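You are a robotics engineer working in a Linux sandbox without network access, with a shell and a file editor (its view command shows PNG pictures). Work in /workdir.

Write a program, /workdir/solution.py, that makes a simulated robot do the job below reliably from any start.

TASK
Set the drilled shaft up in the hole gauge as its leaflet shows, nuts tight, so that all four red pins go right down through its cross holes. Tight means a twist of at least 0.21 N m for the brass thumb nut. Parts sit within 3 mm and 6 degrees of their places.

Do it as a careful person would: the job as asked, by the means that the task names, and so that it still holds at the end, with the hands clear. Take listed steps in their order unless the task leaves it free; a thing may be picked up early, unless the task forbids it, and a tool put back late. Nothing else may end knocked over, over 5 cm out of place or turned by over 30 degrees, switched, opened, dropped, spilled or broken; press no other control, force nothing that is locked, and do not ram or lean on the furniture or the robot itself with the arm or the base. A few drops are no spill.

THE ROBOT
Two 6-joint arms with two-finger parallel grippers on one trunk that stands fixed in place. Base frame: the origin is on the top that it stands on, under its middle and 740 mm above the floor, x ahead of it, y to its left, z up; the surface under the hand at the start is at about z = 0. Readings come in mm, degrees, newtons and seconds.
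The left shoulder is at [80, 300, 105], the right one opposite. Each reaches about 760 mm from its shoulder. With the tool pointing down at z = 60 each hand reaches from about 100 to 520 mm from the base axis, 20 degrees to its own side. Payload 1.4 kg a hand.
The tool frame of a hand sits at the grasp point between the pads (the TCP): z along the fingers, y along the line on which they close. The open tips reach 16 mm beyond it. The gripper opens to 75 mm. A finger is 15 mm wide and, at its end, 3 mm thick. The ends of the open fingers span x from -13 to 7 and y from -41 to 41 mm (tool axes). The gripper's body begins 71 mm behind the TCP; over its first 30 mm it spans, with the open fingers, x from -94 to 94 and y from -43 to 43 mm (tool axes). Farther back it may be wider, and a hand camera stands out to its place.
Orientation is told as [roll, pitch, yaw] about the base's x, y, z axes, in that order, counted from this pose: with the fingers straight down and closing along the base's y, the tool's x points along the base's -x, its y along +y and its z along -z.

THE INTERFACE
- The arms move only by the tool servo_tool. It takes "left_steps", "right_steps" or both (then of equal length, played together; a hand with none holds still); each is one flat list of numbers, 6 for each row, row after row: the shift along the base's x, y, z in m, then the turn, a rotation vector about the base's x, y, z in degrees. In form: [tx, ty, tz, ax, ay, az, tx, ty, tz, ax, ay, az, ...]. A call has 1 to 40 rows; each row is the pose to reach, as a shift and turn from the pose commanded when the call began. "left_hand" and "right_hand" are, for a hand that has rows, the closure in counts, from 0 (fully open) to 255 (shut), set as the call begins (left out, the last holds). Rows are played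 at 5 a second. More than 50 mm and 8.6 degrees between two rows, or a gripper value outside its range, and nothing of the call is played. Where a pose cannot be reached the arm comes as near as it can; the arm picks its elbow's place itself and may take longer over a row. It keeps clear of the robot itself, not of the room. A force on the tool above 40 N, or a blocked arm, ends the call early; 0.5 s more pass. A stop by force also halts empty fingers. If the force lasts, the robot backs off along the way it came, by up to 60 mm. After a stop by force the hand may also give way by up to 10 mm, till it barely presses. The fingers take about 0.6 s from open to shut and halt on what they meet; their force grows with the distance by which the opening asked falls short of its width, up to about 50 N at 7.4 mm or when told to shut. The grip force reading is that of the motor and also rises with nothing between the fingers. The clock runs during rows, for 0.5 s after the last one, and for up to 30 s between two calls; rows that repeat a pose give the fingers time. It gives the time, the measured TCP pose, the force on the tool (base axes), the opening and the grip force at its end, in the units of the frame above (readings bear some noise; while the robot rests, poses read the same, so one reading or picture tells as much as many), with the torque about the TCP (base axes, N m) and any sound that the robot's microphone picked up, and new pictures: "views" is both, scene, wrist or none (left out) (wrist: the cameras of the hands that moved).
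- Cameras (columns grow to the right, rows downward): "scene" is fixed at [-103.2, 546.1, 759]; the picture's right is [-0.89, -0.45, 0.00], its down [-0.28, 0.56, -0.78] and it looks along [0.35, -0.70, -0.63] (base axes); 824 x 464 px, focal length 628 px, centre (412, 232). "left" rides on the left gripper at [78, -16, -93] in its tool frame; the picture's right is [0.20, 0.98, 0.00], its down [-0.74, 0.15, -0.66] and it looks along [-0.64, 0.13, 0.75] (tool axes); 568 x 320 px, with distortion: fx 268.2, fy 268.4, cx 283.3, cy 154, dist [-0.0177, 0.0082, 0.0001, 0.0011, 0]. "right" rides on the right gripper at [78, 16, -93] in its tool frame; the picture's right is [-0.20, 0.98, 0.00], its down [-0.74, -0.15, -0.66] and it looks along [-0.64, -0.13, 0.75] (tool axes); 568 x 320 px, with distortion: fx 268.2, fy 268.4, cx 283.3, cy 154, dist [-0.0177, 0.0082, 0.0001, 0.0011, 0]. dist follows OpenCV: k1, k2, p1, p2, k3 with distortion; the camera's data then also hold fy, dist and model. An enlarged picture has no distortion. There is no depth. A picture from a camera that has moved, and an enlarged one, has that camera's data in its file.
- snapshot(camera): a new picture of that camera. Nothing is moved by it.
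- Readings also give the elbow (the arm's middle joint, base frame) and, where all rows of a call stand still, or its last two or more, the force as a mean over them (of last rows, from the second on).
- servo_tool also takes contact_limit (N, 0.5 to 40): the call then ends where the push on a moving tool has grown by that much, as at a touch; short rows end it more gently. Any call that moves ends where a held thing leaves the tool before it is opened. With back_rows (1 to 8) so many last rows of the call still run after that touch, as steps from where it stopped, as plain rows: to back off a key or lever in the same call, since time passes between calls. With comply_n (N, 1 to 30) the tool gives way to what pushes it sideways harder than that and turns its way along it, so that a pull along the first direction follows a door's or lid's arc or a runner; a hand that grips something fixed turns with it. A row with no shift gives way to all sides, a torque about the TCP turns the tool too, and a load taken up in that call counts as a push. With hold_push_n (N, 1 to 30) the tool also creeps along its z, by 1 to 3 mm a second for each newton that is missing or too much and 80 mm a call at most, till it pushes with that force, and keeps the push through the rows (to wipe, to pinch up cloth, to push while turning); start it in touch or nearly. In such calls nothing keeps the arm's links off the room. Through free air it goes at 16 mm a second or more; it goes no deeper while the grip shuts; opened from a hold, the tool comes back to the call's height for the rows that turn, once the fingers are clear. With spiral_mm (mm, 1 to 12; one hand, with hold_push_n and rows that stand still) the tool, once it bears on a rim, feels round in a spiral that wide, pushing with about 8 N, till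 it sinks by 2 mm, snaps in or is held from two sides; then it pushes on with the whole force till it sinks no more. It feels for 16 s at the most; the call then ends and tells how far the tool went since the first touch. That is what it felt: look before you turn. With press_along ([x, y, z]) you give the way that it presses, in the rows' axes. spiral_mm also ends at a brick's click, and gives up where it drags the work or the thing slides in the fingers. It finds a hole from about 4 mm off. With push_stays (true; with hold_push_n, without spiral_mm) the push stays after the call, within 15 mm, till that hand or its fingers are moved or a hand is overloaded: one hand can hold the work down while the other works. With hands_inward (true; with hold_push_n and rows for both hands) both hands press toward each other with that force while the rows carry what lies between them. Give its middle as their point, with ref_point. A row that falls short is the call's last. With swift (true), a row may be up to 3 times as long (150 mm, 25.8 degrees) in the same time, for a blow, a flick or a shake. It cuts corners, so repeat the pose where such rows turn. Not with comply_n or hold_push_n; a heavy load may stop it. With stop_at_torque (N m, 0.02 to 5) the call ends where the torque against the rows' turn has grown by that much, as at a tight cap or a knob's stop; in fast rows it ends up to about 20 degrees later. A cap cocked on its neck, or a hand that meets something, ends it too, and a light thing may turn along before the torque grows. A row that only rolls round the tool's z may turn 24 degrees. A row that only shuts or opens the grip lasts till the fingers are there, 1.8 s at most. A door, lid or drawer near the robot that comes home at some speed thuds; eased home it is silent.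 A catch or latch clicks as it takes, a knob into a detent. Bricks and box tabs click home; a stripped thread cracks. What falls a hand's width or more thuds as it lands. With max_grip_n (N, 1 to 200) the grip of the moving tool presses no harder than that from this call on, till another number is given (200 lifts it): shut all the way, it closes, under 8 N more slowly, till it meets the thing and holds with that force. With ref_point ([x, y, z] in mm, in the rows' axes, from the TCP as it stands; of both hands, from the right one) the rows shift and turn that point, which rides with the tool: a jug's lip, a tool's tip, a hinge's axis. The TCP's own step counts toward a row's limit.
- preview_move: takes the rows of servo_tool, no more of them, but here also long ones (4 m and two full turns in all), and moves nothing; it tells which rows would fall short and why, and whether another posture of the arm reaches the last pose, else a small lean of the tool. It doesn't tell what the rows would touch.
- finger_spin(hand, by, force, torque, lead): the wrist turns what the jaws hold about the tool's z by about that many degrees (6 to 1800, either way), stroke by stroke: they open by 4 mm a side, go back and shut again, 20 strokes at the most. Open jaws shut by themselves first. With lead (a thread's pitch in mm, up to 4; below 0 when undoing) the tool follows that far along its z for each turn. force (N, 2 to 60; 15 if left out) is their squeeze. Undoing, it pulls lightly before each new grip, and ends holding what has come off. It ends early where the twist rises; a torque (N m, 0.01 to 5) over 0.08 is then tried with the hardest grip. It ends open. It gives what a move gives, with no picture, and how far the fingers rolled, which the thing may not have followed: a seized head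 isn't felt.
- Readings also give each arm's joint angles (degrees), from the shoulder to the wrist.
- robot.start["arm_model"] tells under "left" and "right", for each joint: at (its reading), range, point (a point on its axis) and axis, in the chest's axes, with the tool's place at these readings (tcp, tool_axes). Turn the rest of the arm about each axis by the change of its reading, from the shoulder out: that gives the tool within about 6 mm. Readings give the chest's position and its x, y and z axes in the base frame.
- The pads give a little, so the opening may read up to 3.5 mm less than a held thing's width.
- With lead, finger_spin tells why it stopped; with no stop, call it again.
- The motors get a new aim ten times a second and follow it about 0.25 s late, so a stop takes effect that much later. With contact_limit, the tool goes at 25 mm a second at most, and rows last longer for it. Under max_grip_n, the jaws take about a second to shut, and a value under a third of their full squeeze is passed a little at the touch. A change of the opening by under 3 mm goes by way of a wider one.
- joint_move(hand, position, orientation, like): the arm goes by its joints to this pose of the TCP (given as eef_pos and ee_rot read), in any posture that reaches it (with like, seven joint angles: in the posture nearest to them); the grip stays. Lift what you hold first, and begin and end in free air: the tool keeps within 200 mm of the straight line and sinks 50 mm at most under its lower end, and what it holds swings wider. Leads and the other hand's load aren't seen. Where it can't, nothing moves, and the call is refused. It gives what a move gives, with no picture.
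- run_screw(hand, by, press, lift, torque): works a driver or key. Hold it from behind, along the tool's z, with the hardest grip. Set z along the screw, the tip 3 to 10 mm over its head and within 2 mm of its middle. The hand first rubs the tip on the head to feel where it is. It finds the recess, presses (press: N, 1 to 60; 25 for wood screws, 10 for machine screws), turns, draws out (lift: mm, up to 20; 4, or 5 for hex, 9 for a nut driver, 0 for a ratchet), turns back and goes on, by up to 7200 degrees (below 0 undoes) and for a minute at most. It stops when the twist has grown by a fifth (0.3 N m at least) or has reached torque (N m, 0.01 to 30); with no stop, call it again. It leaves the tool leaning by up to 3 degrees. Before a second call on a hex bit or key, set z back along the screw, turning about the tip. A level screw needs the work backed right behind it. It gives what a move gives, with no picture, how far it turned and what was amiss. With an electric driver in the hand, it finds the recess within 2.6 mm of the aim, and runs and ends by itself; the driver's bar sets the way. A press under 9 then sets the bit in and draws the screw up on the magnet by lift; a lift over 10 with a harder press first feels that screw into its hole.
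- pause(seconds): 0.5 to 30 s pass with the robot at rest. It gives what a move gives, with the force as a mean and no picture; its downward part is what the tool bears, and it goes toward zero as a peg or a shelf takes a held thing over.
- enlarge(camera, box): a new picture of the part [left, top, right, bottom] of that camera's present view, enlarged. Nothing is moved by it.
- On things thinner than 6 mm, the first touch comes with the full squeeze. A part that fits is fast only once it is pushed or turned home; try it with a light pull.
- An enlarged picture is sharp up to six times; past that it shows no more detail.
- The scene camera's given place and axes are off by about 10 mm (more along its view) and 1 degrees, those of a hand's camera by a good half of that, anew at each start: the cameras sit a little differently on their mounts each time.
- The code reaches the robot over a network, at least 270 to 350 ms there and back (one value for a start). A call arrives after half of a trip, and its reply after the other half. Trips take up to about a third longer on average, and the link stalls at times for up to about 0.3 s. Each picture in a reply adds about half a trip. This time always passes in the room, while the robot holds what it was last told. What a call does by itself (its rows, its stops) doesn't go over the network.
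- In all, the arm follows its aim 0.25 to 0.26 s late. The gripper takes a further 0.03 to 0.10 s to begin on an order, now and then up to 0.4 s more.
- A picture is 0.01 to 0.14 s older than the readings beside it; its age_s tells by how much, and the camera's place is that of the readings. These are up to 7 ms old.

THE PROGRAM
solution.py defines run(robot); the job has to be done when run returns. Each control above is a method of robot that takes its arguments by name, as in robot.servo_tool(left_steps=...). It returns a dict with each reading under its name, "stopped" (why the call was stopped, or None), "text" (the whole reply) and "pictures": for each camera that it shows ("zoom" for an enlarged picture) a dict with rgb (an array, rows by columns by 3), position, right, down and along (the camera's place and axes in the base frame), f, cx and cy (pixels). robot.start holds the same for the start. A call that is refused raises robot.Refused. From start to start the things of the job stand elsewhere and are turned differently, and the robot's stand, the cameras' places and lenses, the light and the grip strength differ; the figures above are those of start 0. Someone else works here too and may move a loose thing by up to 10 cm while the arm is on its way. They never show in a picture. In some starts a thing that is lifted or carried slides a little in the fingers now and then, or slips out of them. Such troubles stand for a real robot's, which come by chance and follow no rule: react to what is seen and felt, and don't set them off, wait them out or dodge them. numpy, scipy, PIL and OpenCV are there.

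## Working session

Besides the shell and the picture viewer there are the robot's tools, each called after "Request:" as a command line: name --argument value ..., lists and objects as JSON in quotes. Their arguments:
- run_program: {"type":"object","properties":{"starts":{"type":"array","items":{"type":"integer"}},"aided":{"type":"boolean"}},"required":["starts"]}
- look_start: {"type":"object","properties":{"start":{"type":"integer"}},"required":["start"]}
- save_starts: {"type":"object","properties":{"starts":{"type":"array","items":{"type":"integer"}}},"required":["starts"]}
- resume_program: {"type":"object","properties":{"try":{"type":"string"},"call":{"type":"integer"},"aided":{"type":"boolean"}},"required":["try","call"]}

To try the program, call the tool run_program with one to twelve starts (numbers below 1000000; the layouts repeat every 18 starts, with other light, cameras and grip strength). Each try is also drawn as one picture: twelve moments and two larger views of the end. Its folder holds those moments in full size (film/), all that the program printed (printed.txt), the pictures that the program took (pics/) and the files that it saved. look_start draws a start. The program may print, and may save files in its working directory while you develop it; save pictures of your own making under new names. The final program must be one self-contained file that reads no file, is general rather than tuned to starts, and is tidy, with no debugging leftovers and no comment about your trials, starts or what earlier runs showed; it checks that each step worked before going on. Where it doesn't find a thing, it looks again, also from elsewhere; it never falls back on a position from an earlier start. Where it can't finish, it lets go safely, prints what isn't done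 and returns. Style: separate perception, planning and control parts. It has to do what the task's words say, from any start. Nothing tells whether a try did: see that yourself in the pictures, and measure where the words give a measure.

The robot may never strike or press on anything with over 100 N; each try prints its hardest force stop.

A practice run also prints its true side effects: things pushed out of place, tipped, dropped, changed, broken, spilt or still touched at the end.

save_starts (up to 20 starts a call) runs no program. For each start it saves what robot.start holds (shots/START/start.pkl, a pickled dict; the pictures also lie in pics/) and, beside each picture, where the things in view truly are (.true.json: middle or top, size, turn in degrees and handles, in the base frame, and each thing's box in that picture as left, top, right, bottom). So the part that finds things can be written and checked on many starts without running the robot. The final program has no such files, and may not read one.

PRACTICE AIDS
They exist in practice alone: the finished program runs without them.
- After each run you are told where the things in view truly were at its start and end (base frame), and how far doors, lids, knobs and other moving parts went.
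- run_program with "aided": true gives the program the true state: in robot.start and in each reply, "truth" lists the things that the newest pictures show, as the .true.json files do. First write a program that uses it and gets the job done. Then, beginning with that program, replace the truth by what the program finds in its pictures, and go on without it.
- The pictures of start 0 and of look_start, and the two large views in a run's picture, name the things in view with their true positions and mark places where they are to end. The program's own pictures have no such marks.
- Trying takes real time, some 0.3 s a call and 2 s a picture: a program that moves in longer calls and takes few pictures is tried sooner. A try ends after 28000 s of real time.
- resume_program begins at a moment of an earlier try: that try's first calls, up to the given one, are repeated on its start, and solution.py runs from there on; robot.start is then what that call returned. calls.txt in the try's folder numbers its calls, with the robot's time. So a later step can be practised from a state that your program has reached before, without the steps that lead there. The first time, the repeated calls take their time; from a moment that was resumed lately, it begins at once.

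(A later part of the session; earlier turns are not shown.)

```bash
cd /workdir/dev/src; cat 00_head.py 10_geometry.py 20_shape.py
```

```text
"""Sets the drilled shaft up in the hole gauge, in the order of its leaflet.

Lengths are in mm and angles in degrees, unless a name says otherwise. A pose is a 4 x 4 matrix.
"""
import copy
import functools
import itertools
from collections import namedtuple

import cv2
import numpy as np
from scipy.optimize import least_squares
from scipy.spatial import ConvexHull
from scipy.spatial.transform import Rotation

cv2.setNumThreads(1)

TRACE = []  #DEV
def trace(*a):  #DEV
    for f in TRACE: f(*a)  #DEV

# ======================================================================================
# Geometry and kinematics
# ======================================================================================

X, Y, Z = np.eye(3)
DOWN = np.diag([-1.0, 1.0, -1.0])       # tool axes with the fingers straight down
JOINT_LOW = np.array([-148.0, -88.0, 2.0, -88.0, 2.0, -118.0])
JOINT_HIGH = np.array([173.0, 118.0, 175.0, 88.0, 178.0, 118.0])
SIDE = {"right": 1, "left": -1}


def rot_x(angle):
    c, s = np.cos(np.radians(angle)), np.sin(np.radians(angle))
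    return np.array([[1, 0, 0], [0, c, -s], [0, s, c]])


def rot_y(angle):
    c, s = np.cos(np.radians(angle)), np.sin(np.radians(angle))
    return np.array([[c, 0, s], [0, 1, 0], [-s, 0, c]])


def rot_z(angle):
    c, s = np.cos(np.radians(angle)), np.sin(np.radians(angle))
    return np.array([[c, -s, 0], [s, c, 0], [0, 0, 1]])


def turn(vector):
    """The rotation matrix of a rotation vector."""
    return cv2.Rodrigues(np.radians(np.asarray(vector, float)))[0]


def turn_vector(rotation):
    return Rotation.from_matrix(rotation).as_rotvec(degrees=True)


def unit(vector):
    vector = np.asarray(vector, float)
    return vector / np.maximum(np.linalg.norm(vector, axis=-1, keepdims=True), 1e-12)


def norm(vector):
    return float(np.linalg.norm(vector))


def ramp(value, low, high):
    return np.clip((value - low) / (high - low), 0, 1)


def angle_between(a, b):
    return float(np.degrees(np.arccos(np.clip(unit(a) @ unit(b), -1, 1))))


def swing(a, b):
    """The smallest rotation that takes direction a to direction b."""
    axis = np.cross(a, b)
    if norm(axis) < 1e-9:
        axis = np.cross(a, X if abs(unit(a)[0]) < 0.9 else Y)
    return turn(unit(axis) * angle_between(a, b))


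def heading(vector):
    return float(np.degrees(np.arctan2(vector[1], vector[0])))


def pose(position=(0, 0, 0), rotation=None):
    result = np.eye(4)
    result[:3, 3] = position
    if rotation is not None:
        result[:3, :3] = rotation
    return result


def inverse(frame):
    return pose(-frame[:3, :3].T @ frame[:3, 3], frame[:3, :3].T)


def carry(frame, points):
    """Points given in a frame, as seen from that frame's parent."""
    return np.asarray(points, float) @ frame[:3, :3].T + frame[:3, 3]


def shifted(frame, shift):
    return pose(shift) @ frame


def small_move(move):
    """The pose of six numbers: a shift, then a rotation vector."""
    return pose(move[:3], turn(move[3:]))


def as_move(frame):
    return np.r_[frame[:3, 3], turn_vector(frame[:3, :3])]


def blend(a, b, share):
    change = turn_vector(b[:3, :3] @ a[:3, :3].T)
    return pose(a[:3, 3] + share * (b[:3, 3] - a[:3, 3]), turn(share * change) @ a[:3, :3])


def spread(shift, angle, frame=None):
    """Covariance of a small move with these deviations along and about the axes of frame."""
    result = np.diag(np.r_[np.broadcast_to(shift, 3), np.broadcast_to(angle, 3)] ** 2.0)
    return result if frame is None else carry_spread(frame, result)


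def carry_spread(frame, covariance):
    """A covariance of small moves of frame, told in the axes of that frame's parent."""
    rotation, (x, y, z) = frame[:3, :3], np.radians(frame[:3, 3])
    adjoint = np.zeros((6, 6))
    adjoint[:3, :3] = adjoint[3:, 3:] = rotation
    adjoint[:3, 3:] = np.array([[0, -z, y], [z, 0, -x], [-y, x, 0]]) @ rotation
    return adjoint @ covariance @ adjoint.T


def arm_frames(side, joints):
    """Poses of the shoulder, the elbow, the wrist's two joints and the tool."""
    sign = SIDE[side]
    rotation = rot_z(sign * joints[0])
    position = np.array([60.0, -300.0 * sign, 105.0]) + 20 * rotation[:, 0]
    frames = []
    for step, link in ((rot_y(joints[1]), (0, 0, 264)), (rot_y(joints[2] - 90), (245, 0, 60)),
                       (rot_y(joints[3] - 90), (0, 0, -74)),
                       (rot_x(sign * (90 - joints[4])) @ rot_z(-sign * joints[5]), (-44, 0, -166.3))):
        rotation = rotation @ step
        frames.append(pose(position, rotation))
        position = position + rotation @ link
    return frames + [pose(position, rotation @ DOWN)]


def tool_pose(side, joints):
    return arm_frames(side, joints)[-1]


def solve_joints(side, tool):
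    """The six joint angles for a tool pose, elbow up; None where the arm is too short."""
    sign = SIDE[side]
    wrist = carry(tool, (-44, 0, -166.3)) - (60, -300 * sign, 105)
    base = heading(wrist)
    m = rot_z(-base) @ tool[:3, :3] @ DOWN
    pitch, lean, roll = np.degrees([np.arctan2(m[0, 2], m[2, 2]), -np.arcsin(np.clip(m[1, 2], -1, 1)),
                                    np.arctan2(m[1, 0], m[1, 1])])
    ahead, _, up = rot_z(-base) @ wrist - 20 * X + rot_y(pitch) @ (74 * Z)
    upper, fore = 264.0, np.hypot(245, 60)
    cosine = (ahead ** 2 + up ** 2 - upper ** 2 - fore ** 2) / (2 * upper * fore)
    if abs(cosine) > 1:
        return None
    bend = np.arccos(cosine)
    shoulder = np.degrees(np.arctan2(ahead, up) - np.arctan2(fore * np.sin(bend), upper + fore * cosine))
    elbow = np.degrees(bend + np.arctan2(60, 245))
    return np.array([sign * base, shoulder, elbow, pitch - shoulder - elbow + 180, 90 - sign * lean, -sign * roll])


def joint_margin(joints):
    return float(min((joints - JOINT_LOW).min(), (JOINT_HIGH - joints).min()))


# ======================================================================================
# Perception: shapes, pictures and the fitting of shapes to edges
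# ======================================================================================

def hues(colours):
    """Red less green and green less blue, in hundredths of the brightness."""
    r, g, b = np.moveaxis(colours, -1, 0)
    return 100 * (r - g) / (r + g + b + 30), 100 * (g - b) / (r + g + b + 30)


def teal(colours):
    return ramp(-hues(colours)[0], 2.5, 8)


def red(colours):
    warm, yellowish = hues(colours)
    return ramp(warm - np.abs(yellowish), 5, 13)


def yellow(colours):
    return ramp(hues(colours)[1], 1.5, 6)


def wood(colours):
    return ramp(hues(colours)[1], 1.2, 3.5)


def unwooden(colours):
    return 1 - wood(colours)


def slate(colours):
    warm, yellowish = hues(colours)
    return ramp(-yellowish, 0.8, 2.2) * ramp(warm, -6, -3)


def bright(colours):
    return ramp(colours.mean(-1) / np.median(colours.mean(-1)), 1.15, 1.4)


def brass(colours):
    return np.maximum(yellow(colours), bright(colours))


OUTLINE_TINTS = [None, teal, red, yellow]


class Shape:
    """The edges that a rigid thing shows, and the convex solids with which it hides others."""

    def __init__(self, tint=None, pitch=2.0, roughness=0.4):
        self.tint, self.pitch, self.roughness = OUTLINE_TINTS.index(tint), pitch, roughness
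        self.creases = np.empty((0, 14))    # point, tangent, two face normals, weight, tint
        self.cones, self.solids, self.corners = [], [], np.empty((0, 3))

    def add(self, points, tangents, normal_a, normal_b, weight, tinted):
        columns = [np.broadcast_to(c, points.shape) for c in (points, tangents, normal_a, normal_b)]
        flags = np.broadcast_to([weight, tinted * self.tint], (len(points), 2))
        self.creases = np.vstack([self.creases, np.hstack(columns + [flags])])

    def _shares(self, length, least=2):
        count = max(least, int(length / self.pitch + 0.37))
        return (np.arange(count)[:, None] + 0.5) / count

    def edge(self, a, b, normal_a, normal_b, weight=1.0):
        a, b = np.asarray(a, float), np.asarray(b, float)
        trim = min(0.8 / norm(b - a), 0.2)
        shares = trim + (1 - 2 * trim) * self._shares(norm(b - a))
        self.add(a + shares * (b - a), unit(b - a), unit(normal_a), unit(normal_b), weight, True)

    def ring(self, frame, radius, height, normal_a, normal_b, weight=1.0, tinted=False):
        """A circle about frame's z; its faces' normals are given as (radial, axial)."""
        angles = 2 * np.pi * self._shares(2 * np.pi * radius, 12)
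        radial = np.cos(angles) * frame[:3, 0] + np.sin(angles) * frame[:3, 1]
        axis = frame[:3, 2]
        normals = [unit(n[0] * radial + n[1] * axis) for n in (normal_a, normal_b)]
        self.add(frame[:3, 3] + radius * radial + height * axis, np.cross(axis, radial), *normals, weight, tinted)

    def solid(self, corners):
        corners = np.asarray(corners, float)
        planes = ConvexHull(corners).equations
        self.solids.append(planes[np.unique(planes.round(4), axis=0, return_index=True)[1]])
        self.corners = np.vstack([self.corners, corners])

    def prism(self, frame, outline, low, high, weight=1.0):
        """Edges of an anticlockwise outline drawn out along frame's z."""
        outline = np.asarray(outline, float)
        axis = frame[:3, 2]
        bottom, top = (carry(frame, np.c_[outline, np.full(len(outline), h)]) for h in (low, high))
        normals = unit(np.cross(np.roll(bottom, -1, axis=0) - bottom, axis))
        for i in range(len(outline)):
            self.edge(bottom[i - 1], bottom[i], normals[i - 1], -axis, weight)
            self.edge(top[i - 1], top[i], normals[i - 1], axis, weight)
            self.edge(bottom[i], top[i], normals[i - 1], normals[i], weight)

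    def block(self, low, high, foot=1.0):
        """A box; foot weighs its lower edges, which shadows blur where it stands on something."""
        first = len(self.creases)
        self.prism(pose(), [(low[0], low[1]), (high[0], low[1]), (high[0], high[1]), (low[0], high[1])],
                   low[2], high[2])
        added = self.creases[first:]
        added[added[:, 2] < low[2] + 0.01, 12] *= foot
        self.solid(list(itertools.product(*zip(low, high))))

    def lathe(self, frame, profile, weight=1.0, tinted=False):
        """A body of revolution; the profile runs upward as (radius, height) from axis to axis."""
        profile = np.asarray(profile, float)
        steps = np.diff(profile, axis=0)
        normals = unit(np.c_[steps[:, 1], -steps[:, 0]])
        for i, (radius, height) in enumerate(profile[1:-1]):
            hollow = steps[i, 0] * steps[i + 1, 1] < steps[i, 1] * steps[i + 1, 0]
            self.ring(frame, radius, height, normals[i], normals[i + 1], weight * (0.3 if hollow else 1),
                      tinted and not hollow)
        angles = np.radians(np.arange(0, 360, 30.0))
        for (r0, z0), (r1, z1) in zip(profile[:-1], profile[1:]):
            if z1 - z0 > 1.6:
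                self.cones.append((frame, r0, z0, r1, z1, weight, tinted * self.tint))
                self.solid(carry(frame, [(r * np.cos(a), r * np.sin(a), z)
                                         for r, z in ((max(r0, 0.1), z0), (max(r1, 0.1), z1)) for a in angles]))

    def join(self, other, frame):
        creases = other.creases.copy()
        creases[:, :12] = (creases[:, :12].reshape(-1, 3) @ frame[:3, :3].T).reshape(-1, 12)
        creases[:, :3] += frame[:3, 3]
        self.creases = np.vstack([self.creases, creases])
        self.cones += [(frame @ cone[0],) + cone[1:] for cone in other.cones]
        self.solids += [planes @ inverse(frame) for planes in other.solids]
        self.corners = np.vstack([self.corners, carry(frame, other.corners)])

    def edges_from(self, eye):
        """Rows of point, tangent, outward direction, weight and the tint that ends there."""
        c = self.creases
        view = unit(eye - c[:, :3])
        facing = np.c_[np.sum(view * c[:, 6:9], 1), np.sum(view * c[:, 9:12], 1)]
        outline = facing.min(1) < 0.02
        rows = [np.c_[c[:, :6], c[:, 6:9] + c[:, 9:12], c[:, 12] * np.where(outline, 1, 0.5),
                      c[:, 13] * outline][facing.max(1) > 0.02]]
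        for frame, r0, z0, r1, z1, weight, tint in self.cones:
            ex, ey, ez = carry(inverse(frame), eye)
            cosine = (r0 + (r1 - r0) / (z1 - z0) * (ez - z0)) / max(np.hypot(ex, ey), 1e-6)
            if abs(cosine) >= 1:
                continue
            shares = 0.05 + 0.9 * self._shares(z1 - z0)
            for angle in np.arctan2(ey, ex) + np.array([-1, 1]) * np.arccos(cosine):
                radial = np.cos(angle) * frame[:3, 0] + np.sin(angle) * frame[:3, 1]
                a, b = (frame[:3, 3] + r * radial + z * frame[:3, 2] for r, z in ((r0, z0), (r1, z1)))
                rest = np.r_[unit(b - a), radial, weight, tint]
                rows.append(np.c_[a + shares * (b - a), np.tile(rest, (len(shares), 1))])
        return np.vstack(rows)

    def hides(self, eye, points, margin):
        """Which points (in the shape's own frame) lie behind it, grown by margin, as seen from eye."""
        hidden = np.zeros(len(points), bool)
        rays = points - eye
        for planes in self.solids:
            rate = rays @ planes[:, :3].T
            rate[np.abs(rate) < 1e-9] = 1e-9
            share = (margin - planes[:, 3] - planes[:, :3] @ eye) / rate
            enter = np.where(rate < 0, share, 0).max(1)
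            hidden |= enter < np.where(rate > 0, share, 1).min(1)
        return hidden


class Picture:
    """A picture with its lens; points are given in the camera's axes (right, down, along)."""

    def __init__(self, data, cast=np.ones(3)):
        self.rgb = np.minimum(np.asarray(data["rgb"])[..., :3] / cast, 255 / max(cast)).astype(np.float32)
        self.size = np.array(self.rgb.shape[1::-1])
        self.focal = np.array([data["f"], data.get("fy", data["f"])], float)
        self.centre = np.array([data["cx"], data["cy"]], float) - 0.5
        self.dist = np.asarray(data.get("dist", np.zeros(5)), float)

    def colour_cast(self):
        """The camera's colour gains, taking most of the picture for grey."""
        pixels = cv2.blur(self.rgb, (5, 5)).reshape(-1, 3)
        pixels = pixels[(pixels.min(1) > 25) & (pixels.max(1) < 245)]
        return np.median(pixels / pixels.mean(1, keepdims=True), axis=0)

    def _distort(self, flat):
        k1, k2, p1, p2, k3 = self.dist
        x, y = flat[..., 0], flat[..., 1]
        r2 = np.minimum(x * x + y * y, 3.0)
        scale = 1 + r2 * (k1 + r2 * (k2 + r2 * k3))
        return np.stack([x * scale + 2 * p1 * x * y + p2 * (r2 + 2 * x * x),
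                         y * scale + p1 * (r2 + 2 * y * y) + 2 * p2 * x * y], -1)

    def project(self, points):
        points = np.asarray(points, float)
        flat = np.clip(points[..., :2] / np.maximum(points[..., 2:], 1e-3), -9, 9)
        return self._distort(flat) * self.focal + self.centre

    def rays(self, pixels):
        flat = bent = (np.asarray(pixels, float) - self.centre) / self.focal
        for _ in range(3):
            flat = flat + bent - self._distort(flat)
        return np.concatenate([flat, np.ones_like(flat[..., :1])], -1)

    def contains(self, pixels, border=0):
        return np.all((pixels >= border) & (pixels <= self.size - 1 - border), axis=-1)

    def sample(self, pixels):
        pixels = np.asarray(pixels, np.float32)
        return cv2.remap(self.rgb, pixels[..., 0], pixels[..., 1], cv2.INTER_LINEAR, borderMode=cv2.BORDER_REPLICATE)


def mean_picture(pictures):
    mean = copy.copy(pictures[0])
    mean.rgb = np.mean([picture.rgb for picture in pictures], axis=0)
    return mean


class Fit:
    """A shape's pose before a camera, its covariance (own axes) and how well the edges agree."""

    def __init__(self, place, covariance, score=0.0, support=0.0, seen=0.0):
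        self.pose, self.covariance = place, covariance
        self.score, self.support, self.seen = score, support, seen

    def doubt(self, point=(0, 0, 0)):
        """Largest deviation of the place of a point of the shape."""
        moved = carry_spread(pose(-np.asarray(point, float)), self.covariance)
        return float(np.sqrt(np.linalg.eigvalsh(moved[:3, :3])[-1]))


class EdgeMatches:
    """For the visible edge points of a shape, the strongest picture edges across each of them."""

    CANDIDATES = 3

    def __init__(self, shape, place, pictures, covers, reach):
        eye = inverse(place)[:3, 3]
        edges = shape.edges_from(eye)
        points = carry(place, edges[:, :3])
        free = ~shape.hides(eye, edges[:, :3], -0.3) & (points[:, 2] > 15)
        total = max(edges[free, 9].sum(), 1e-6)
        for cover, cover_place, margin in covers:
            back = inverse(cover_place)
            free[free] = ~cover.hides(back[:3, 3], carry(back, points[free]), margin)
        parts = []
        for picture in sorted(pictures, key=lambda p: -p.focal[0]):
            inside = free & picture.contains(picture.project(points), 3)
            if inside.any():
                parts.append(self._search(place, picture, edges[inside], reach))
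                free &= ~inside
        self.count = sum(len(part[0]) for part in parts)
        if self.count:
            (self.points, self.planes, self.offsets, self.strengths, self.weights, self.scales,
             self.spans) = (np.concatenate(column) for column in zip(*parts))
            self.seen = self.weights.sum() / total

    def _search(self, place, picture, edges, reach):
        points = carry(place, edges[:, :3])
        pixels = picture.project(points)
        along = unit(picture.project(carry(place, edges[:, :3] + 0.1 * edges[:, 3:6])) - pixels)
        across = along[:, ::-1] * (-1, 1)
        outward = picture.project(carry(place, edges[:, :3] + 0.1 * edges[:, 6:9])) - pixels
        across *= np.where(np.sum(across * outward, 1) < 0, -1, 1)[:, None]
        scales = picture.focal[0] / points[:, 2]
        span = float(np.clip(reach * np.median(scales), 2.0, 120.0))
        step = max(0.5, span / 30)
        offsets = step * np.arange(-int(span / step) - 5, int(span / step) + 6)
        lines = pixels[:, None] + offsets[:, None] * across[:, None]
        colours = sum(picture.sample(lines + side * along[:, None]) for side in (-1.2, 0, 1.2)) / 3
        change = np.zeros(colours.shape[:2], np.float32)
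        change[:, 2:-2] = np.linalg.norm(colours[:, 4:] + colours[:, 3:-1] - colours[:, 1:-3] - colours[:, :-4], axis=2)
        strength = change / (change + 30 + 0.15 * colours.mean(2))
        strength *= change > 9
        for index in np.unique(edges[edges[:, 10] > 0, 10]):
            rows = edges[:, 10] == index
            tint = OUTLINE_TINTS[int(index)](colours[rows])
            drop = (tint[:, :-10] + tint[:, 2:-8] - tint[:, 8:-2] - tint[:, 10:]) / 2
            strength[rows, 5:-5] *= np.clip(0.15 + 1.5 * drop, 0.03, 1)
        middle = change[:, 5:-5]
        before, after = change[:, 4:-6], change[:, 6:-4]
        peaks = np.where((middle >= before) & (middle > after) & picture.contains(lines[:, 5:-5], 1),
                         strength[:, 5:-5], 0)
        best = np.argsort(-peaks, axis=1)[:, :self.CANDIDATES]
        fraction = 0.5 * (before - after) / np.minimum(before - 2 * middle + after, -1e-6)
        found = offsets[5:-5][best] + step * np.clip(np.take_along_axis(fraction, best, 1), -1, 1)
        # Each search line is turned into a plane through the eye, so that residuals need no lens.
        planes = unit(np.cross(points, edges[:, 3:6] @ place[:3, :3].T))
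        per_pixel = np.sum(planes * (picture.rays(pixels + across) - picture.rays(pixels)), 1)
        planes /= np.where(np.abs(per_pixel) < 1e-9, 1e-9, per_pixel)[:, None]
        return (edges[:, :3], planes, found, np.take_along_axis(peaks, best, 1), edges[:, 9], scales,
                np.full(len(edges), span))

    def linearise(self, place):
        """Offsets of the shape's edges along the search lines, and their change with a small move."""
        points = carry(place, self.points)
        now = np.sum(self.planes * points, 1) / points[:, 2]
        slope = ((self.planes - now[:, None] * Z) / points[:, 2:]) @ place[:3, :3]
        return now, np.c_[slope, np.radians(np.cross(self.points, slope))]

    def weigh(self, now, width):
        """Residuals to the likeliest candidates, and the belief in each of them."""
        misses = self.offsets - now[:, None]
        likely = self.strengths / (1 + (misses / width[:, None]) ** 2) ** 2
        best = likely.argmax(1)[:, None]
        return np.take_along_axis(misses, best, 1)[:, 0], likely.max(1)


def fit_shape(shape, guess, covariance, pictures, covers=(), reaches=(4, 2, 1, 0.5), begin=None):
    """Moves a shape from its guessed pose before the camera onto the edges in the pictures.

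    covers lists (shape, pose, margin) of what may hide it; reaches are the search distances by round.
    """
    place = guess if begin is None else begin
    prior = np.linalg.inv(covariance)
    for reach in reaches:
        matches = EdgeMatches(shape, place, pictures, covers, reach)
        if matches.count < 6:
            return Fit(guess, covariance)
        for share in (0.8, 0.55, 0.35, 0.25):
            now, slopes = matches.linearise(place)
            width = np.maximum(share * matches.spans, 0.7)
            misses, belief = matches.weigh(now, width)
            weights = matches.weights * belief / (width ** 2 + (0.15 * matches.scales) ** 2)
            information = slopes.T @ (slopes * weights[:, None]) + prior
            pull = slopes.T @ (weights * misses) - prior @ as_move(inverse(guess) @ place)
            place = place @ small_move(np.linalg.solve(information, pull))
    belief = matches.weigh(matches.linearise(place)[0], np.maximum(1.2, shape.roughness * matches.scales))[1]
    support = float(matches.weights @ np.minimum(belief / 0.4, 1))
    return Fit(place, np.linalg.inv(information), support / matches.weights.sum(), support, matches.seen)
```

```bash
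cd /workdir/dev/src; cat 25_hand.py 30_parts.py
```

```text
# ======================================================================================
# Perception: the robot's own hands and arms
# ======================================================================================

OPEN = 75.0
MOUNTS = {"right": small_move([77.9, 15.75, -93.5, -29.44, -36.2, 96.93]),
          "left": small_move([77.7, -16.25, -94.7, -34.25, -27.9, 74.75])}
# Sections of a finger: place along the tool's z, far end along its x, thickness.
FINGER = np.array([(14.0, -8.0, 3.0), (-13.4, -32.0, 7.7), (-50.8, -72.0, 23.3), (-64.0, -85.0, 23.3)])
FINGER_FRONT = 6.3


def finger_shape(opening):
    """The edges of the fingers that the hand's camera sees, and the solids that block its view."""
    shape = Shape(pitch=1.5)
    for sign in (1, -1):
        def corner(x, y, z):
            return np.array([x, sign * (y + opening / 2), z])
        tip, tip_out, heel = corner(6.2, -0.5, 13.4), corner(6.2, 3.0, 13.4), corner(-8.1, -0.3, 10.9)
        kink, shoulder, root = corner(6.3, 7.7, -13.4), corner(6.3, 23.3, -50.8), corner(6.3, 23.3, -63.0)
        inward, outward = -sign * Y, sign * Y + 0.3 * Z
        shape.edge(tip_out, kink, X, outward)
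        shape.edge(kink + 0.05 * (shoulder - kink), shoulder + 0.05 * (kink - shoulder), X, outward)
        shape.edge(shoulder - 2 * Z, root + 2 * Z, X, sign * Y)
        shape.edge(tip, tip_out, X, Z, 2)
        shape.edge(tip - 6 * Z + 0.35 * sign * Y, corner(6.5, 3.1, -50.6), X, inward, 0.4)
        shape.edge(tip, heel, inward, Z)
        shape.edge(heel, corner(-46.5, 1.9, -32.3), inward, 0.7 * Z - X)
        if sign > 0:
            shape.edge(root - 2 * Y, root - 16 * Y, X, -Z)
    return shape


def finger_cover(opening):
    cover = Shape()
    for sign in (1, -1):
        for sections in zip(FINGER, FINGER[1:]):
            cover.solid([(x, sign * (opening / 2 + y), z) for z, back, thickness in sections
                         for x in (back, FINGER_FRONT) for y in ((14 - z) / 30 - 0.4, thickness)])
    cover.solid(list(itertools.product((-94, 9), (-48, 48), (-100, -62))))
    return cover


@functools.lru_cache(maxsize=None)
def hand_spheres(opening):
    """Spheres (middle, radius) that wrap the hand, in the tool's frame."""
    rows = []
    for z in (16, 12, 7, 1, -6, -13, -21, -30, -40, -51, -62):
        back, thickness = (np.interp(-z, -FINGER[:, 0], FINGER[:, k]) for k in (1, 2))
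        if z == 16:
            back = 0
        places = np.linspace(back, FINGER_FRONT, 2 + int((FINGER_FRONT - back) / (6 + (16 - z) / 8)))
        for x, y, sign in itertools.product(places, (0, thickness), (1, -1)):
            rows.append((x, sign * (opening / 2 + y), z, 0.05 * (16 - z)))
    rows += [(x, y, -86, 22) for x in (-76, -44, -12) for y in (-28, 0, 28)]
    rows += [(-44, 0, -115, 42), (15, 0, -108, 16), (45, 0, -102, 16), (80, -12, -96, 24), (80, 12, -96, 24)]
    return np.array(rows, float)


class ArmModel:
    """Where a hand and its camera truly are, and the motor angles that take them to a place."""

    # Joint offsets, sag of four joints per N m, move of the arm's foot, move of the camera.
    USUAL = np.r_[0, 0, -1, 0, 0, 0, 0.04, 0.25, 0.1, 0.3, 0, 0, 0, 0, -1, 0, np.zeros(6)]
    SPREAD = np.r_[[2] * 6, 0.04, 0.15, 0.15, 0.3, 12, 12, 6, 1, 1, 1, [0.6] * 3, [0.2] * 3]

    def __init__(self, side):
        self.side = side
        self.foot = np.array([60.0, -300.0 * SIDE[side], 0.0])
        self.seen_mount = MOUNTS[side]
        self._set(self.USUAL)

    def _set(self, errors):
        self.offsets, self.sag = errors[:6], errors[6:10]
        self.stand = pose(self.foot) @ small_move(errors[10:16]) @ pose(-self.foot)
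        self.stand_back = inverse(self.stand)
        self.mount = self.seen_mount @ small_move(errors[16:])

    def _bend(self, joints):
        _, shoulder, elbow, wrist, lean, _ = np.radians(joints)
        pitch = shoulder + elbow + wrist
        at_wrist = 1.7 * np.sin(pitch)
        at_elbow = at_wrist + 5.3 * np.sin(shoulder + elbow - 0.24)
        loads = (at_elbow + 8.8 * np.sin(shoulder), at_elbow, at_wrist, -0.6 * np.cos(lean) * np.cos(pitch))
        bend = self.offsets.copy()
        bend[1:5] += self.sag * loads
        return bend

    def tool(self, joints):
        return self.stand @ tool_pose(self.side, joints + self._bend(joints))

    def camera(self, joints):
        return self.tool(joints) @ self.mount

    def joints(self, tool, margin=-np.inf):
        """Motor angles for a tool pose; None unless all are at least margin inside their ranges."""
        true = solve_joints(self.side, self.stand_back @ tool)
        if true is None:
            return None
        joints = true - self._bend(true - self._bend(true - self.offsets))
        return joints if joint_margin(joints) >= margin else None

    def spheres(self, joints, carried):
        """Spheres that wrap the wrist, and those that it carries (given in the tool's frame)."""
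        _, _, wrist, roll, tool = (self.stand @ f for f in arm_frames(self.side, joints + self._bend(joints)))
        return np.vstack([np.c_[carry(tool, carried[:, :3]), carried[:, 3]],
                          np.r_[wrist[:3, 3], 45], np.r_[roll[:3, 3], 48]])

    def find_mount(self, picture):
        """Places the camera on the hand by the open fingers in its picture; gives the fit's score."""
        shape, usual = finger_shape(OPEN), MOUNTS[self.side]
        doubt = spread((3.5, 4.0, 6.5), 0.5, usual)
        fits = [fit_shape(shape, inverse(usual), doubt, [picture], (), (6, 3, 1.5), inverse(usual @ pose(shift)))
                for shift in itertools.product((-5, 5), (-8, 0, 8), (-6, 6))]
        best = fit_shape(shape, inverse(usual), doubt, [picture], (), (2, 1, 0.6),
                         max(fits, key=lambda fit: fit.support).pose)
        self.mount = self.seen_mount = inverse(best.pose)
        return best.score

    def calibrate(self, landmark, sightings, movable):
        """Fits the arm's errors to sightings (motor angles, pose before the camera) of a landmark.

        Gives the landmark's pose, which may slide on the table if movable, and the misfit.
        """
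        def moved(scaled):
            x, y, yaw = scaled[-3:] * (40, 40, 6) * movable
            return landmark @ pose((x, y, 0), rot_z(yaw))

        def misses(scaled):
            self._set(self.USUAL + scaled[:-3] * self.SPREAD)
            place = moved(scaled)
            moves = [as_move(inverse(self.camera(joints) @ seen) @ place) for joints, seen in sightings]
            return np.r_[(np.array(moves) / (0.7, 0.7, 0.7, 0.25, 0.25, 0.25)).ravel(), scaled]

        scaled = np.zeros(len(self.USUAL) + 3)
        for loss in ("linear", "soft_l1"):
            scaled = least_squares(misses, scaled, loss=loss, f_scale=2, ftol=1e-3, max_nfev=15).x
        return moved(scaled), float(np.median(np.abs(misses(scaled)[:6 * len(sightings)])))


# ======================================================================================
# The parts of the gauge: how they look, lie and may be gripped, and where they belong
# ======================================================================================

PLATE = 18.0                    # height of the base's top
BAR_LEVEL = PLATE + 35          # height of the posts
STUDS, DOWELS, PIN_HOLES = (101.1, -101.1), (61.2, -61.2), (13, -13, 39, -39)
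ALONG_X = pose(rotation=np.array([Y, Z, X]).T)

# A way of lying: the footprint (half sizes, at a level) that a tint then fills, and poses that share it.
Lie = namedtuple("Lie", "tint level footprint poses fallen", defaults=[False])
# The tool's pose in the part's frame, the width between the fingers and a penalty.
Grip = namedtuple("Grip", "tool width cost")
# A place in the gauge: how far above it the part first touches, and the points that must meet.
Seat = namedtuple("Seat", "name kind pose entry feelers")


class Kind:
    """A kind of thing; twins are the turns after which it is the same as before."""

    def __init__(self, name, count, shape, boxes, lies, twins=(), grips=(), spheres=()):
        self.name, self.count, self.shape, self.boxes, self.lies = name, count, shape, boxes, lies
        self.twins = [pose(rotation=twin) for twin in twins]
        self.grips, self.spheres = grips, np.array(spheres, float)
        self.middle = (shape.corners.min(0) + shape.corners.max(0)) / 2
        self.size = float(np.linalg.norm(shape.corners - self.middle, axis=1).max())
        self.heart = carry(inverse(lies[0].poses[0]), lies[0].level * Z)


def grip_at(bite, closing, tilt, width, place, cost=0.0):
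    """A grip from above, tilted about its closing axis, with the point bite at place in the tool."""
    ahead = turn(np.multiply(closing, tilt)) @ -Z
    rotation = np.array([np.cross(closing, ahead), closing, ahead]).T
    return Grip(pose(bite - rotation @ place, rotation), width, cost)


def lying(middle, rotation, height, span):
    """Poses with the point middle at a height, turned about the upright through a span of angles."""
    return [pose(height * Z, rot_z(yaw) @ rotation) @ pose(-middle) for yaw in range(0, span, 30)]


def make_base():
    shape = Shape(teal, 2.5)
    shape.block((-125, -44.85, 2.4), (125, 44.85, PLATE), 0.5)
    boxes = [((-125, -45, 0), (125, 45, PLATE), 0)]
    for x in STUDS:
        top = BAR_LEVEL + 24.2
        shape.lathe(pose((x, 0, 0)), [(0, PLATE), (10, PLATE), (10, BAR_LEVEL - 1.6), (8.4, BAR_LEVEL),
                                      (4, BAR_LEVEL), (4, top - 1), (3, top), (0, top)])
        boxes += [((x - 10, -10, 0), (x + 10, 10, BAR_LEVEL), 10), ((x - 4, -4, 0), (x + 4, 4, top), 4)]
    for x, y in itertools.product(DOWELS, (13, -13)):
        shape.lathe(pose((x, y, PLATE)), [(0, 0), (2.95, 0), (2.95, 8), (2.35, 8.6), (0, 8.6)])
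        boxes.append(((x - 3, y - 3, 0), (x + 3, y + 3, PLATE + 8.6), 3))
    return Kind("base", 1, shape, boxes, [Lie(teal, 12, (125, 45), [pose()])])


def make_holder():
    shape = Shape(None, 2.5)
    shape.block((-40, -40, 0), (40, 40, 35), 0.5)
    return Kind("pin holder", 1, shape, [((-41, -41, 0), (41, 41, 35), 0)], [Lie(wood, 22, (42, 42), [pose()])])


def make_vee():
    shape = Shape(None, 1.5)
    half = [(0, 0), (23, 0), (23, 30), (11, 30), (0, 19)]
    shape.prism(ALONG_X, half[1:] + [(-y, z) for y, z in half[3:0:-1]], -10, 10)
    for sign in (1, -1):
        shape.solid([(x, sign * y, z) for x in (-10, 10) for y, z in half])
    middle = 15 * Z
    lies = [Lie(slate, height, (27, 27), lying(middle, rotation, height, span), rotation[2, 2] < 1)
            for rotation, height, span in ((rot_x(0), 15, 180), (rot_y(90), 10, 360), (rot_x(90), 23, 360),
                                           (rot_x(180), 15, 180))]
    grips = [grip_at(middle, closing, tilt, width, (-2, 0, 8), cost)
             for closing, width, cost in ((Y, 46, 0), (X, 20, 3)) for tilt in range(-180, 180, 15)]
    spheres = [(x, y, z, 5) for x in (-6, 6) for y in (-19, -6, 6, 19) for z in (5, 25)]
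    return Kind("vee block", 2, shape, [((-10, -23, 0), (10, 23, 30), 0)], lies, (rot_z(0), rot_z(180)), grips, spheres)


def make_shaft():
    shape = Shape(None, 2.5)
    half = [(5, 73.8), (4, 73.8), (4, 90), (0, 90)]
    shape.lathe(ALONG_X, [(r, -x) for r, x in half[::-1]] + half)
    angles = np.radians(np.arange(15, 360, 30.0))
    radial = np.c_[np.cos(angles), np.sin(angles), 0 * angles]
    for x, sign in itertools.product(PIN_HOLES, (1, -1)):
        rim = 1.6 * radial + np.sqrt(25 - (1.6 * radial[:, 1:2]) ** 2) * sign * Z
        outward = unit(rim * (0, 1, 1))
        shape.add(rim + x * X, unit(np.cross(outward, radial)), outward, outward, 3, False)
    lies = [Lie(unwooden, 21, (68, 4.5), [pose((x, 0, 21)) for x in range(-21, 22, 7)]),
            Lie(bright, 5, (90, 4.5), [pose(5 * Z, rot_x(roll)) for roll in range(0, 180, 30)], True)]
    grips = [grip_at(0 * Z, Y, tilt, 10, (-2, 0, depth), cost) for tilt in (0, 15, -15) for depth, cost in ((6, 0), (11, 8))]
    grips = [Grip(pose(rotation=rot_x(roll)) @ grip.tool, 10, grip.cost) for grip in grips for roll in range(-90, 90, 10)]
    twins = [rot_z(yaw) @ rot_x(roll) for yaw in (0, 180) for roll in (0, 180)]
    return Kind("shaft", 1, shape, [((-90, -5, -5), (90, 5, 5), 0)], lies, twins, grips,
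                [(x, 0, 0, 5) for x in np.linspace(-86, 86, 19)])


def make_bar():
    shape = Shape(yellow, 2.5)
    shape.prism(pose(), [(-116, -14), (116, -14), (116, 14), (-116, 14)], 0, 12)
    shape.solid(list(itertools.product((-116, 116), (-14, 14), (0, 10.3))))
    for x, radius in [(x, 1.78) for x in PIN_HOLES] + [(x, 4.28) for x in STUDS]:
        shape.ring(pose(x * X), radius + 1.4, 12, (0, 1), (-1, 1))
        shape.ring(pose(x * X), radius, 10.6, (-1, 1), (-1, 0))
    grips = [grip_at(6 * Z, Y, tilt, 28, (-1, 0, 10)) for tilt in (0, 10, -10, 20, -20)]
    return Kind("bar", 1, shape, [((-116, -14, 0), (116, 14, 12), 0)], [Lie(yellow, 9, (116, 14), [pose()])],
                (rot_z(0), rot_z(180)), grips, [(x, y, 6, 6) for x in np.linspace(-111, 111, 21) for y in (-9, 9)])


def make_nut():
    shape = Shape(None, 1.5, 0.8)
    shape.lathe(pose(), [(0, 7), (14.6, 7), (14.6, 16), (0, 16)])
    shape.lathe(pose(), [(0, 0), (8, 0), (8, 7), (0, 7)], 0.5)
    shape.ring(pose(), 4.9, 16, (0, 1), (-1, 1))
    shape.ring(pose(), 4.9, 0, (0, -1), (-1, -1))
    lies = [Lie(brass, 13, (14, 14), [pose()]), Lie(brass, 8, (14, 14), [pose(16 * Z, rot_x(180))], True)]
    grips = [grip_at(11.5 * Z, Y, tilt, 29.5, (0, 0, 7.5)) for tilt in (0, 15, -15, 30, -30)]
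    spheres = [(9 * np.cos(a), 9 * np.sin(a), 11, 6) for a in np.arange(8) * np.pi / 4] + [(0, 0, 7, 7)]
    return Kind("thumb nut", 2, shape, [((-15, -15, 0), (15, 15, 16), 15)], lies,
                [rot_z(yaw) for yaw in range(0, 360, 15)], grips, spheres)


def make_pin():
    shape = Shape(red, 1.2)
    shape.lathe(pose(), [(0, 0), (6, 0), (7, 1), (7, 19), (6, 20), (0, 20)], tinted=True)
    shape.lathe(pose(), [(0, -30), (0.4, -30), (1.4, -25.6), (1.4, 0), (0, 0)], 0.5)
    lies = [Lie(red, 45, (8, 8), [pose(35 * Z)]), Lie(red, 7, (8, 8), lying(10 * Z, rot_y(90), 7, 360))]
    grips = [grip_at(10 * Z, Y, tilt, 14, (-1, 0, 9)) for tilt in (0, -15, 15, -30)]
    grips += [grip_at(11 * Z, Y, tilt, 14, (-2, 0, 9.5)) for tilt in (-55, -62, -70, -80, -90, -105, 70, 90, 110)]
    spheres = [(0, 0, z, 7) for z in (5, 15)] + [(0, 0, z, 2) for z in (-7, -14, -21, -28)]
    return Kind("pin", 4, shape, [((-7, -7, 0), (7, 7, 20), 7), ((-1.5, -1.5, -30), (1.5, 1.5, 0), 1.5)], lies,
                [rot_z(yaw) for yaw in range(0, 360, 15)], grips, spheres)


BASE, HOLDER, VEE, SHAFT, BAR, NUT, PIN = (
    make() for make in (make_base, make_holder, make_vee, make_shaft, make_bar, make_nut, make_pin))
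LOOSE_KINDS = (HOLDER, BAR, SHAFT, VEE, NUT, PIN)
SHAFT_REST = ((-72, -20, -21), (72, 20, -12), 0), ((-72, -20, -21), (-50, 20, 2), 0), ((50, -20, -21), (72, 20, 2), 0)
SEATS = ([Seat("vee block %d" % (i + 1), VEE, pose((x, 0, PLATE)), 8.6, (13 * Y, -13 * Y)) for i, x in enumerate(DOWELS)]
         + [Seat("shaft", SHAFT, pose((0, 0, PLATE + 26.07)), 5, [(x, 0, z) for x in DOWELS for z in (-9, 9)]),
            Seat("bar", BAR, pose(BAR_LEVEL * Z), 24.2, [x * X for x in STUDS])]
         + [Seat("thumb nut %d" % (i + 1), NUT, pose((x, 0, BAR_LEVEL + 12)), 12.2, (0 * Z, 16 * Z))
            for i, x in enumerate(STUDS)]
         + [Seat("pin %d" % (i + 1), PIN, pose((x, 0, BAR_LEVEL + 12)), 30, (-30 * Z, -10 * Z))
            for i, x in enumerate(PIN_HOLES)])
```

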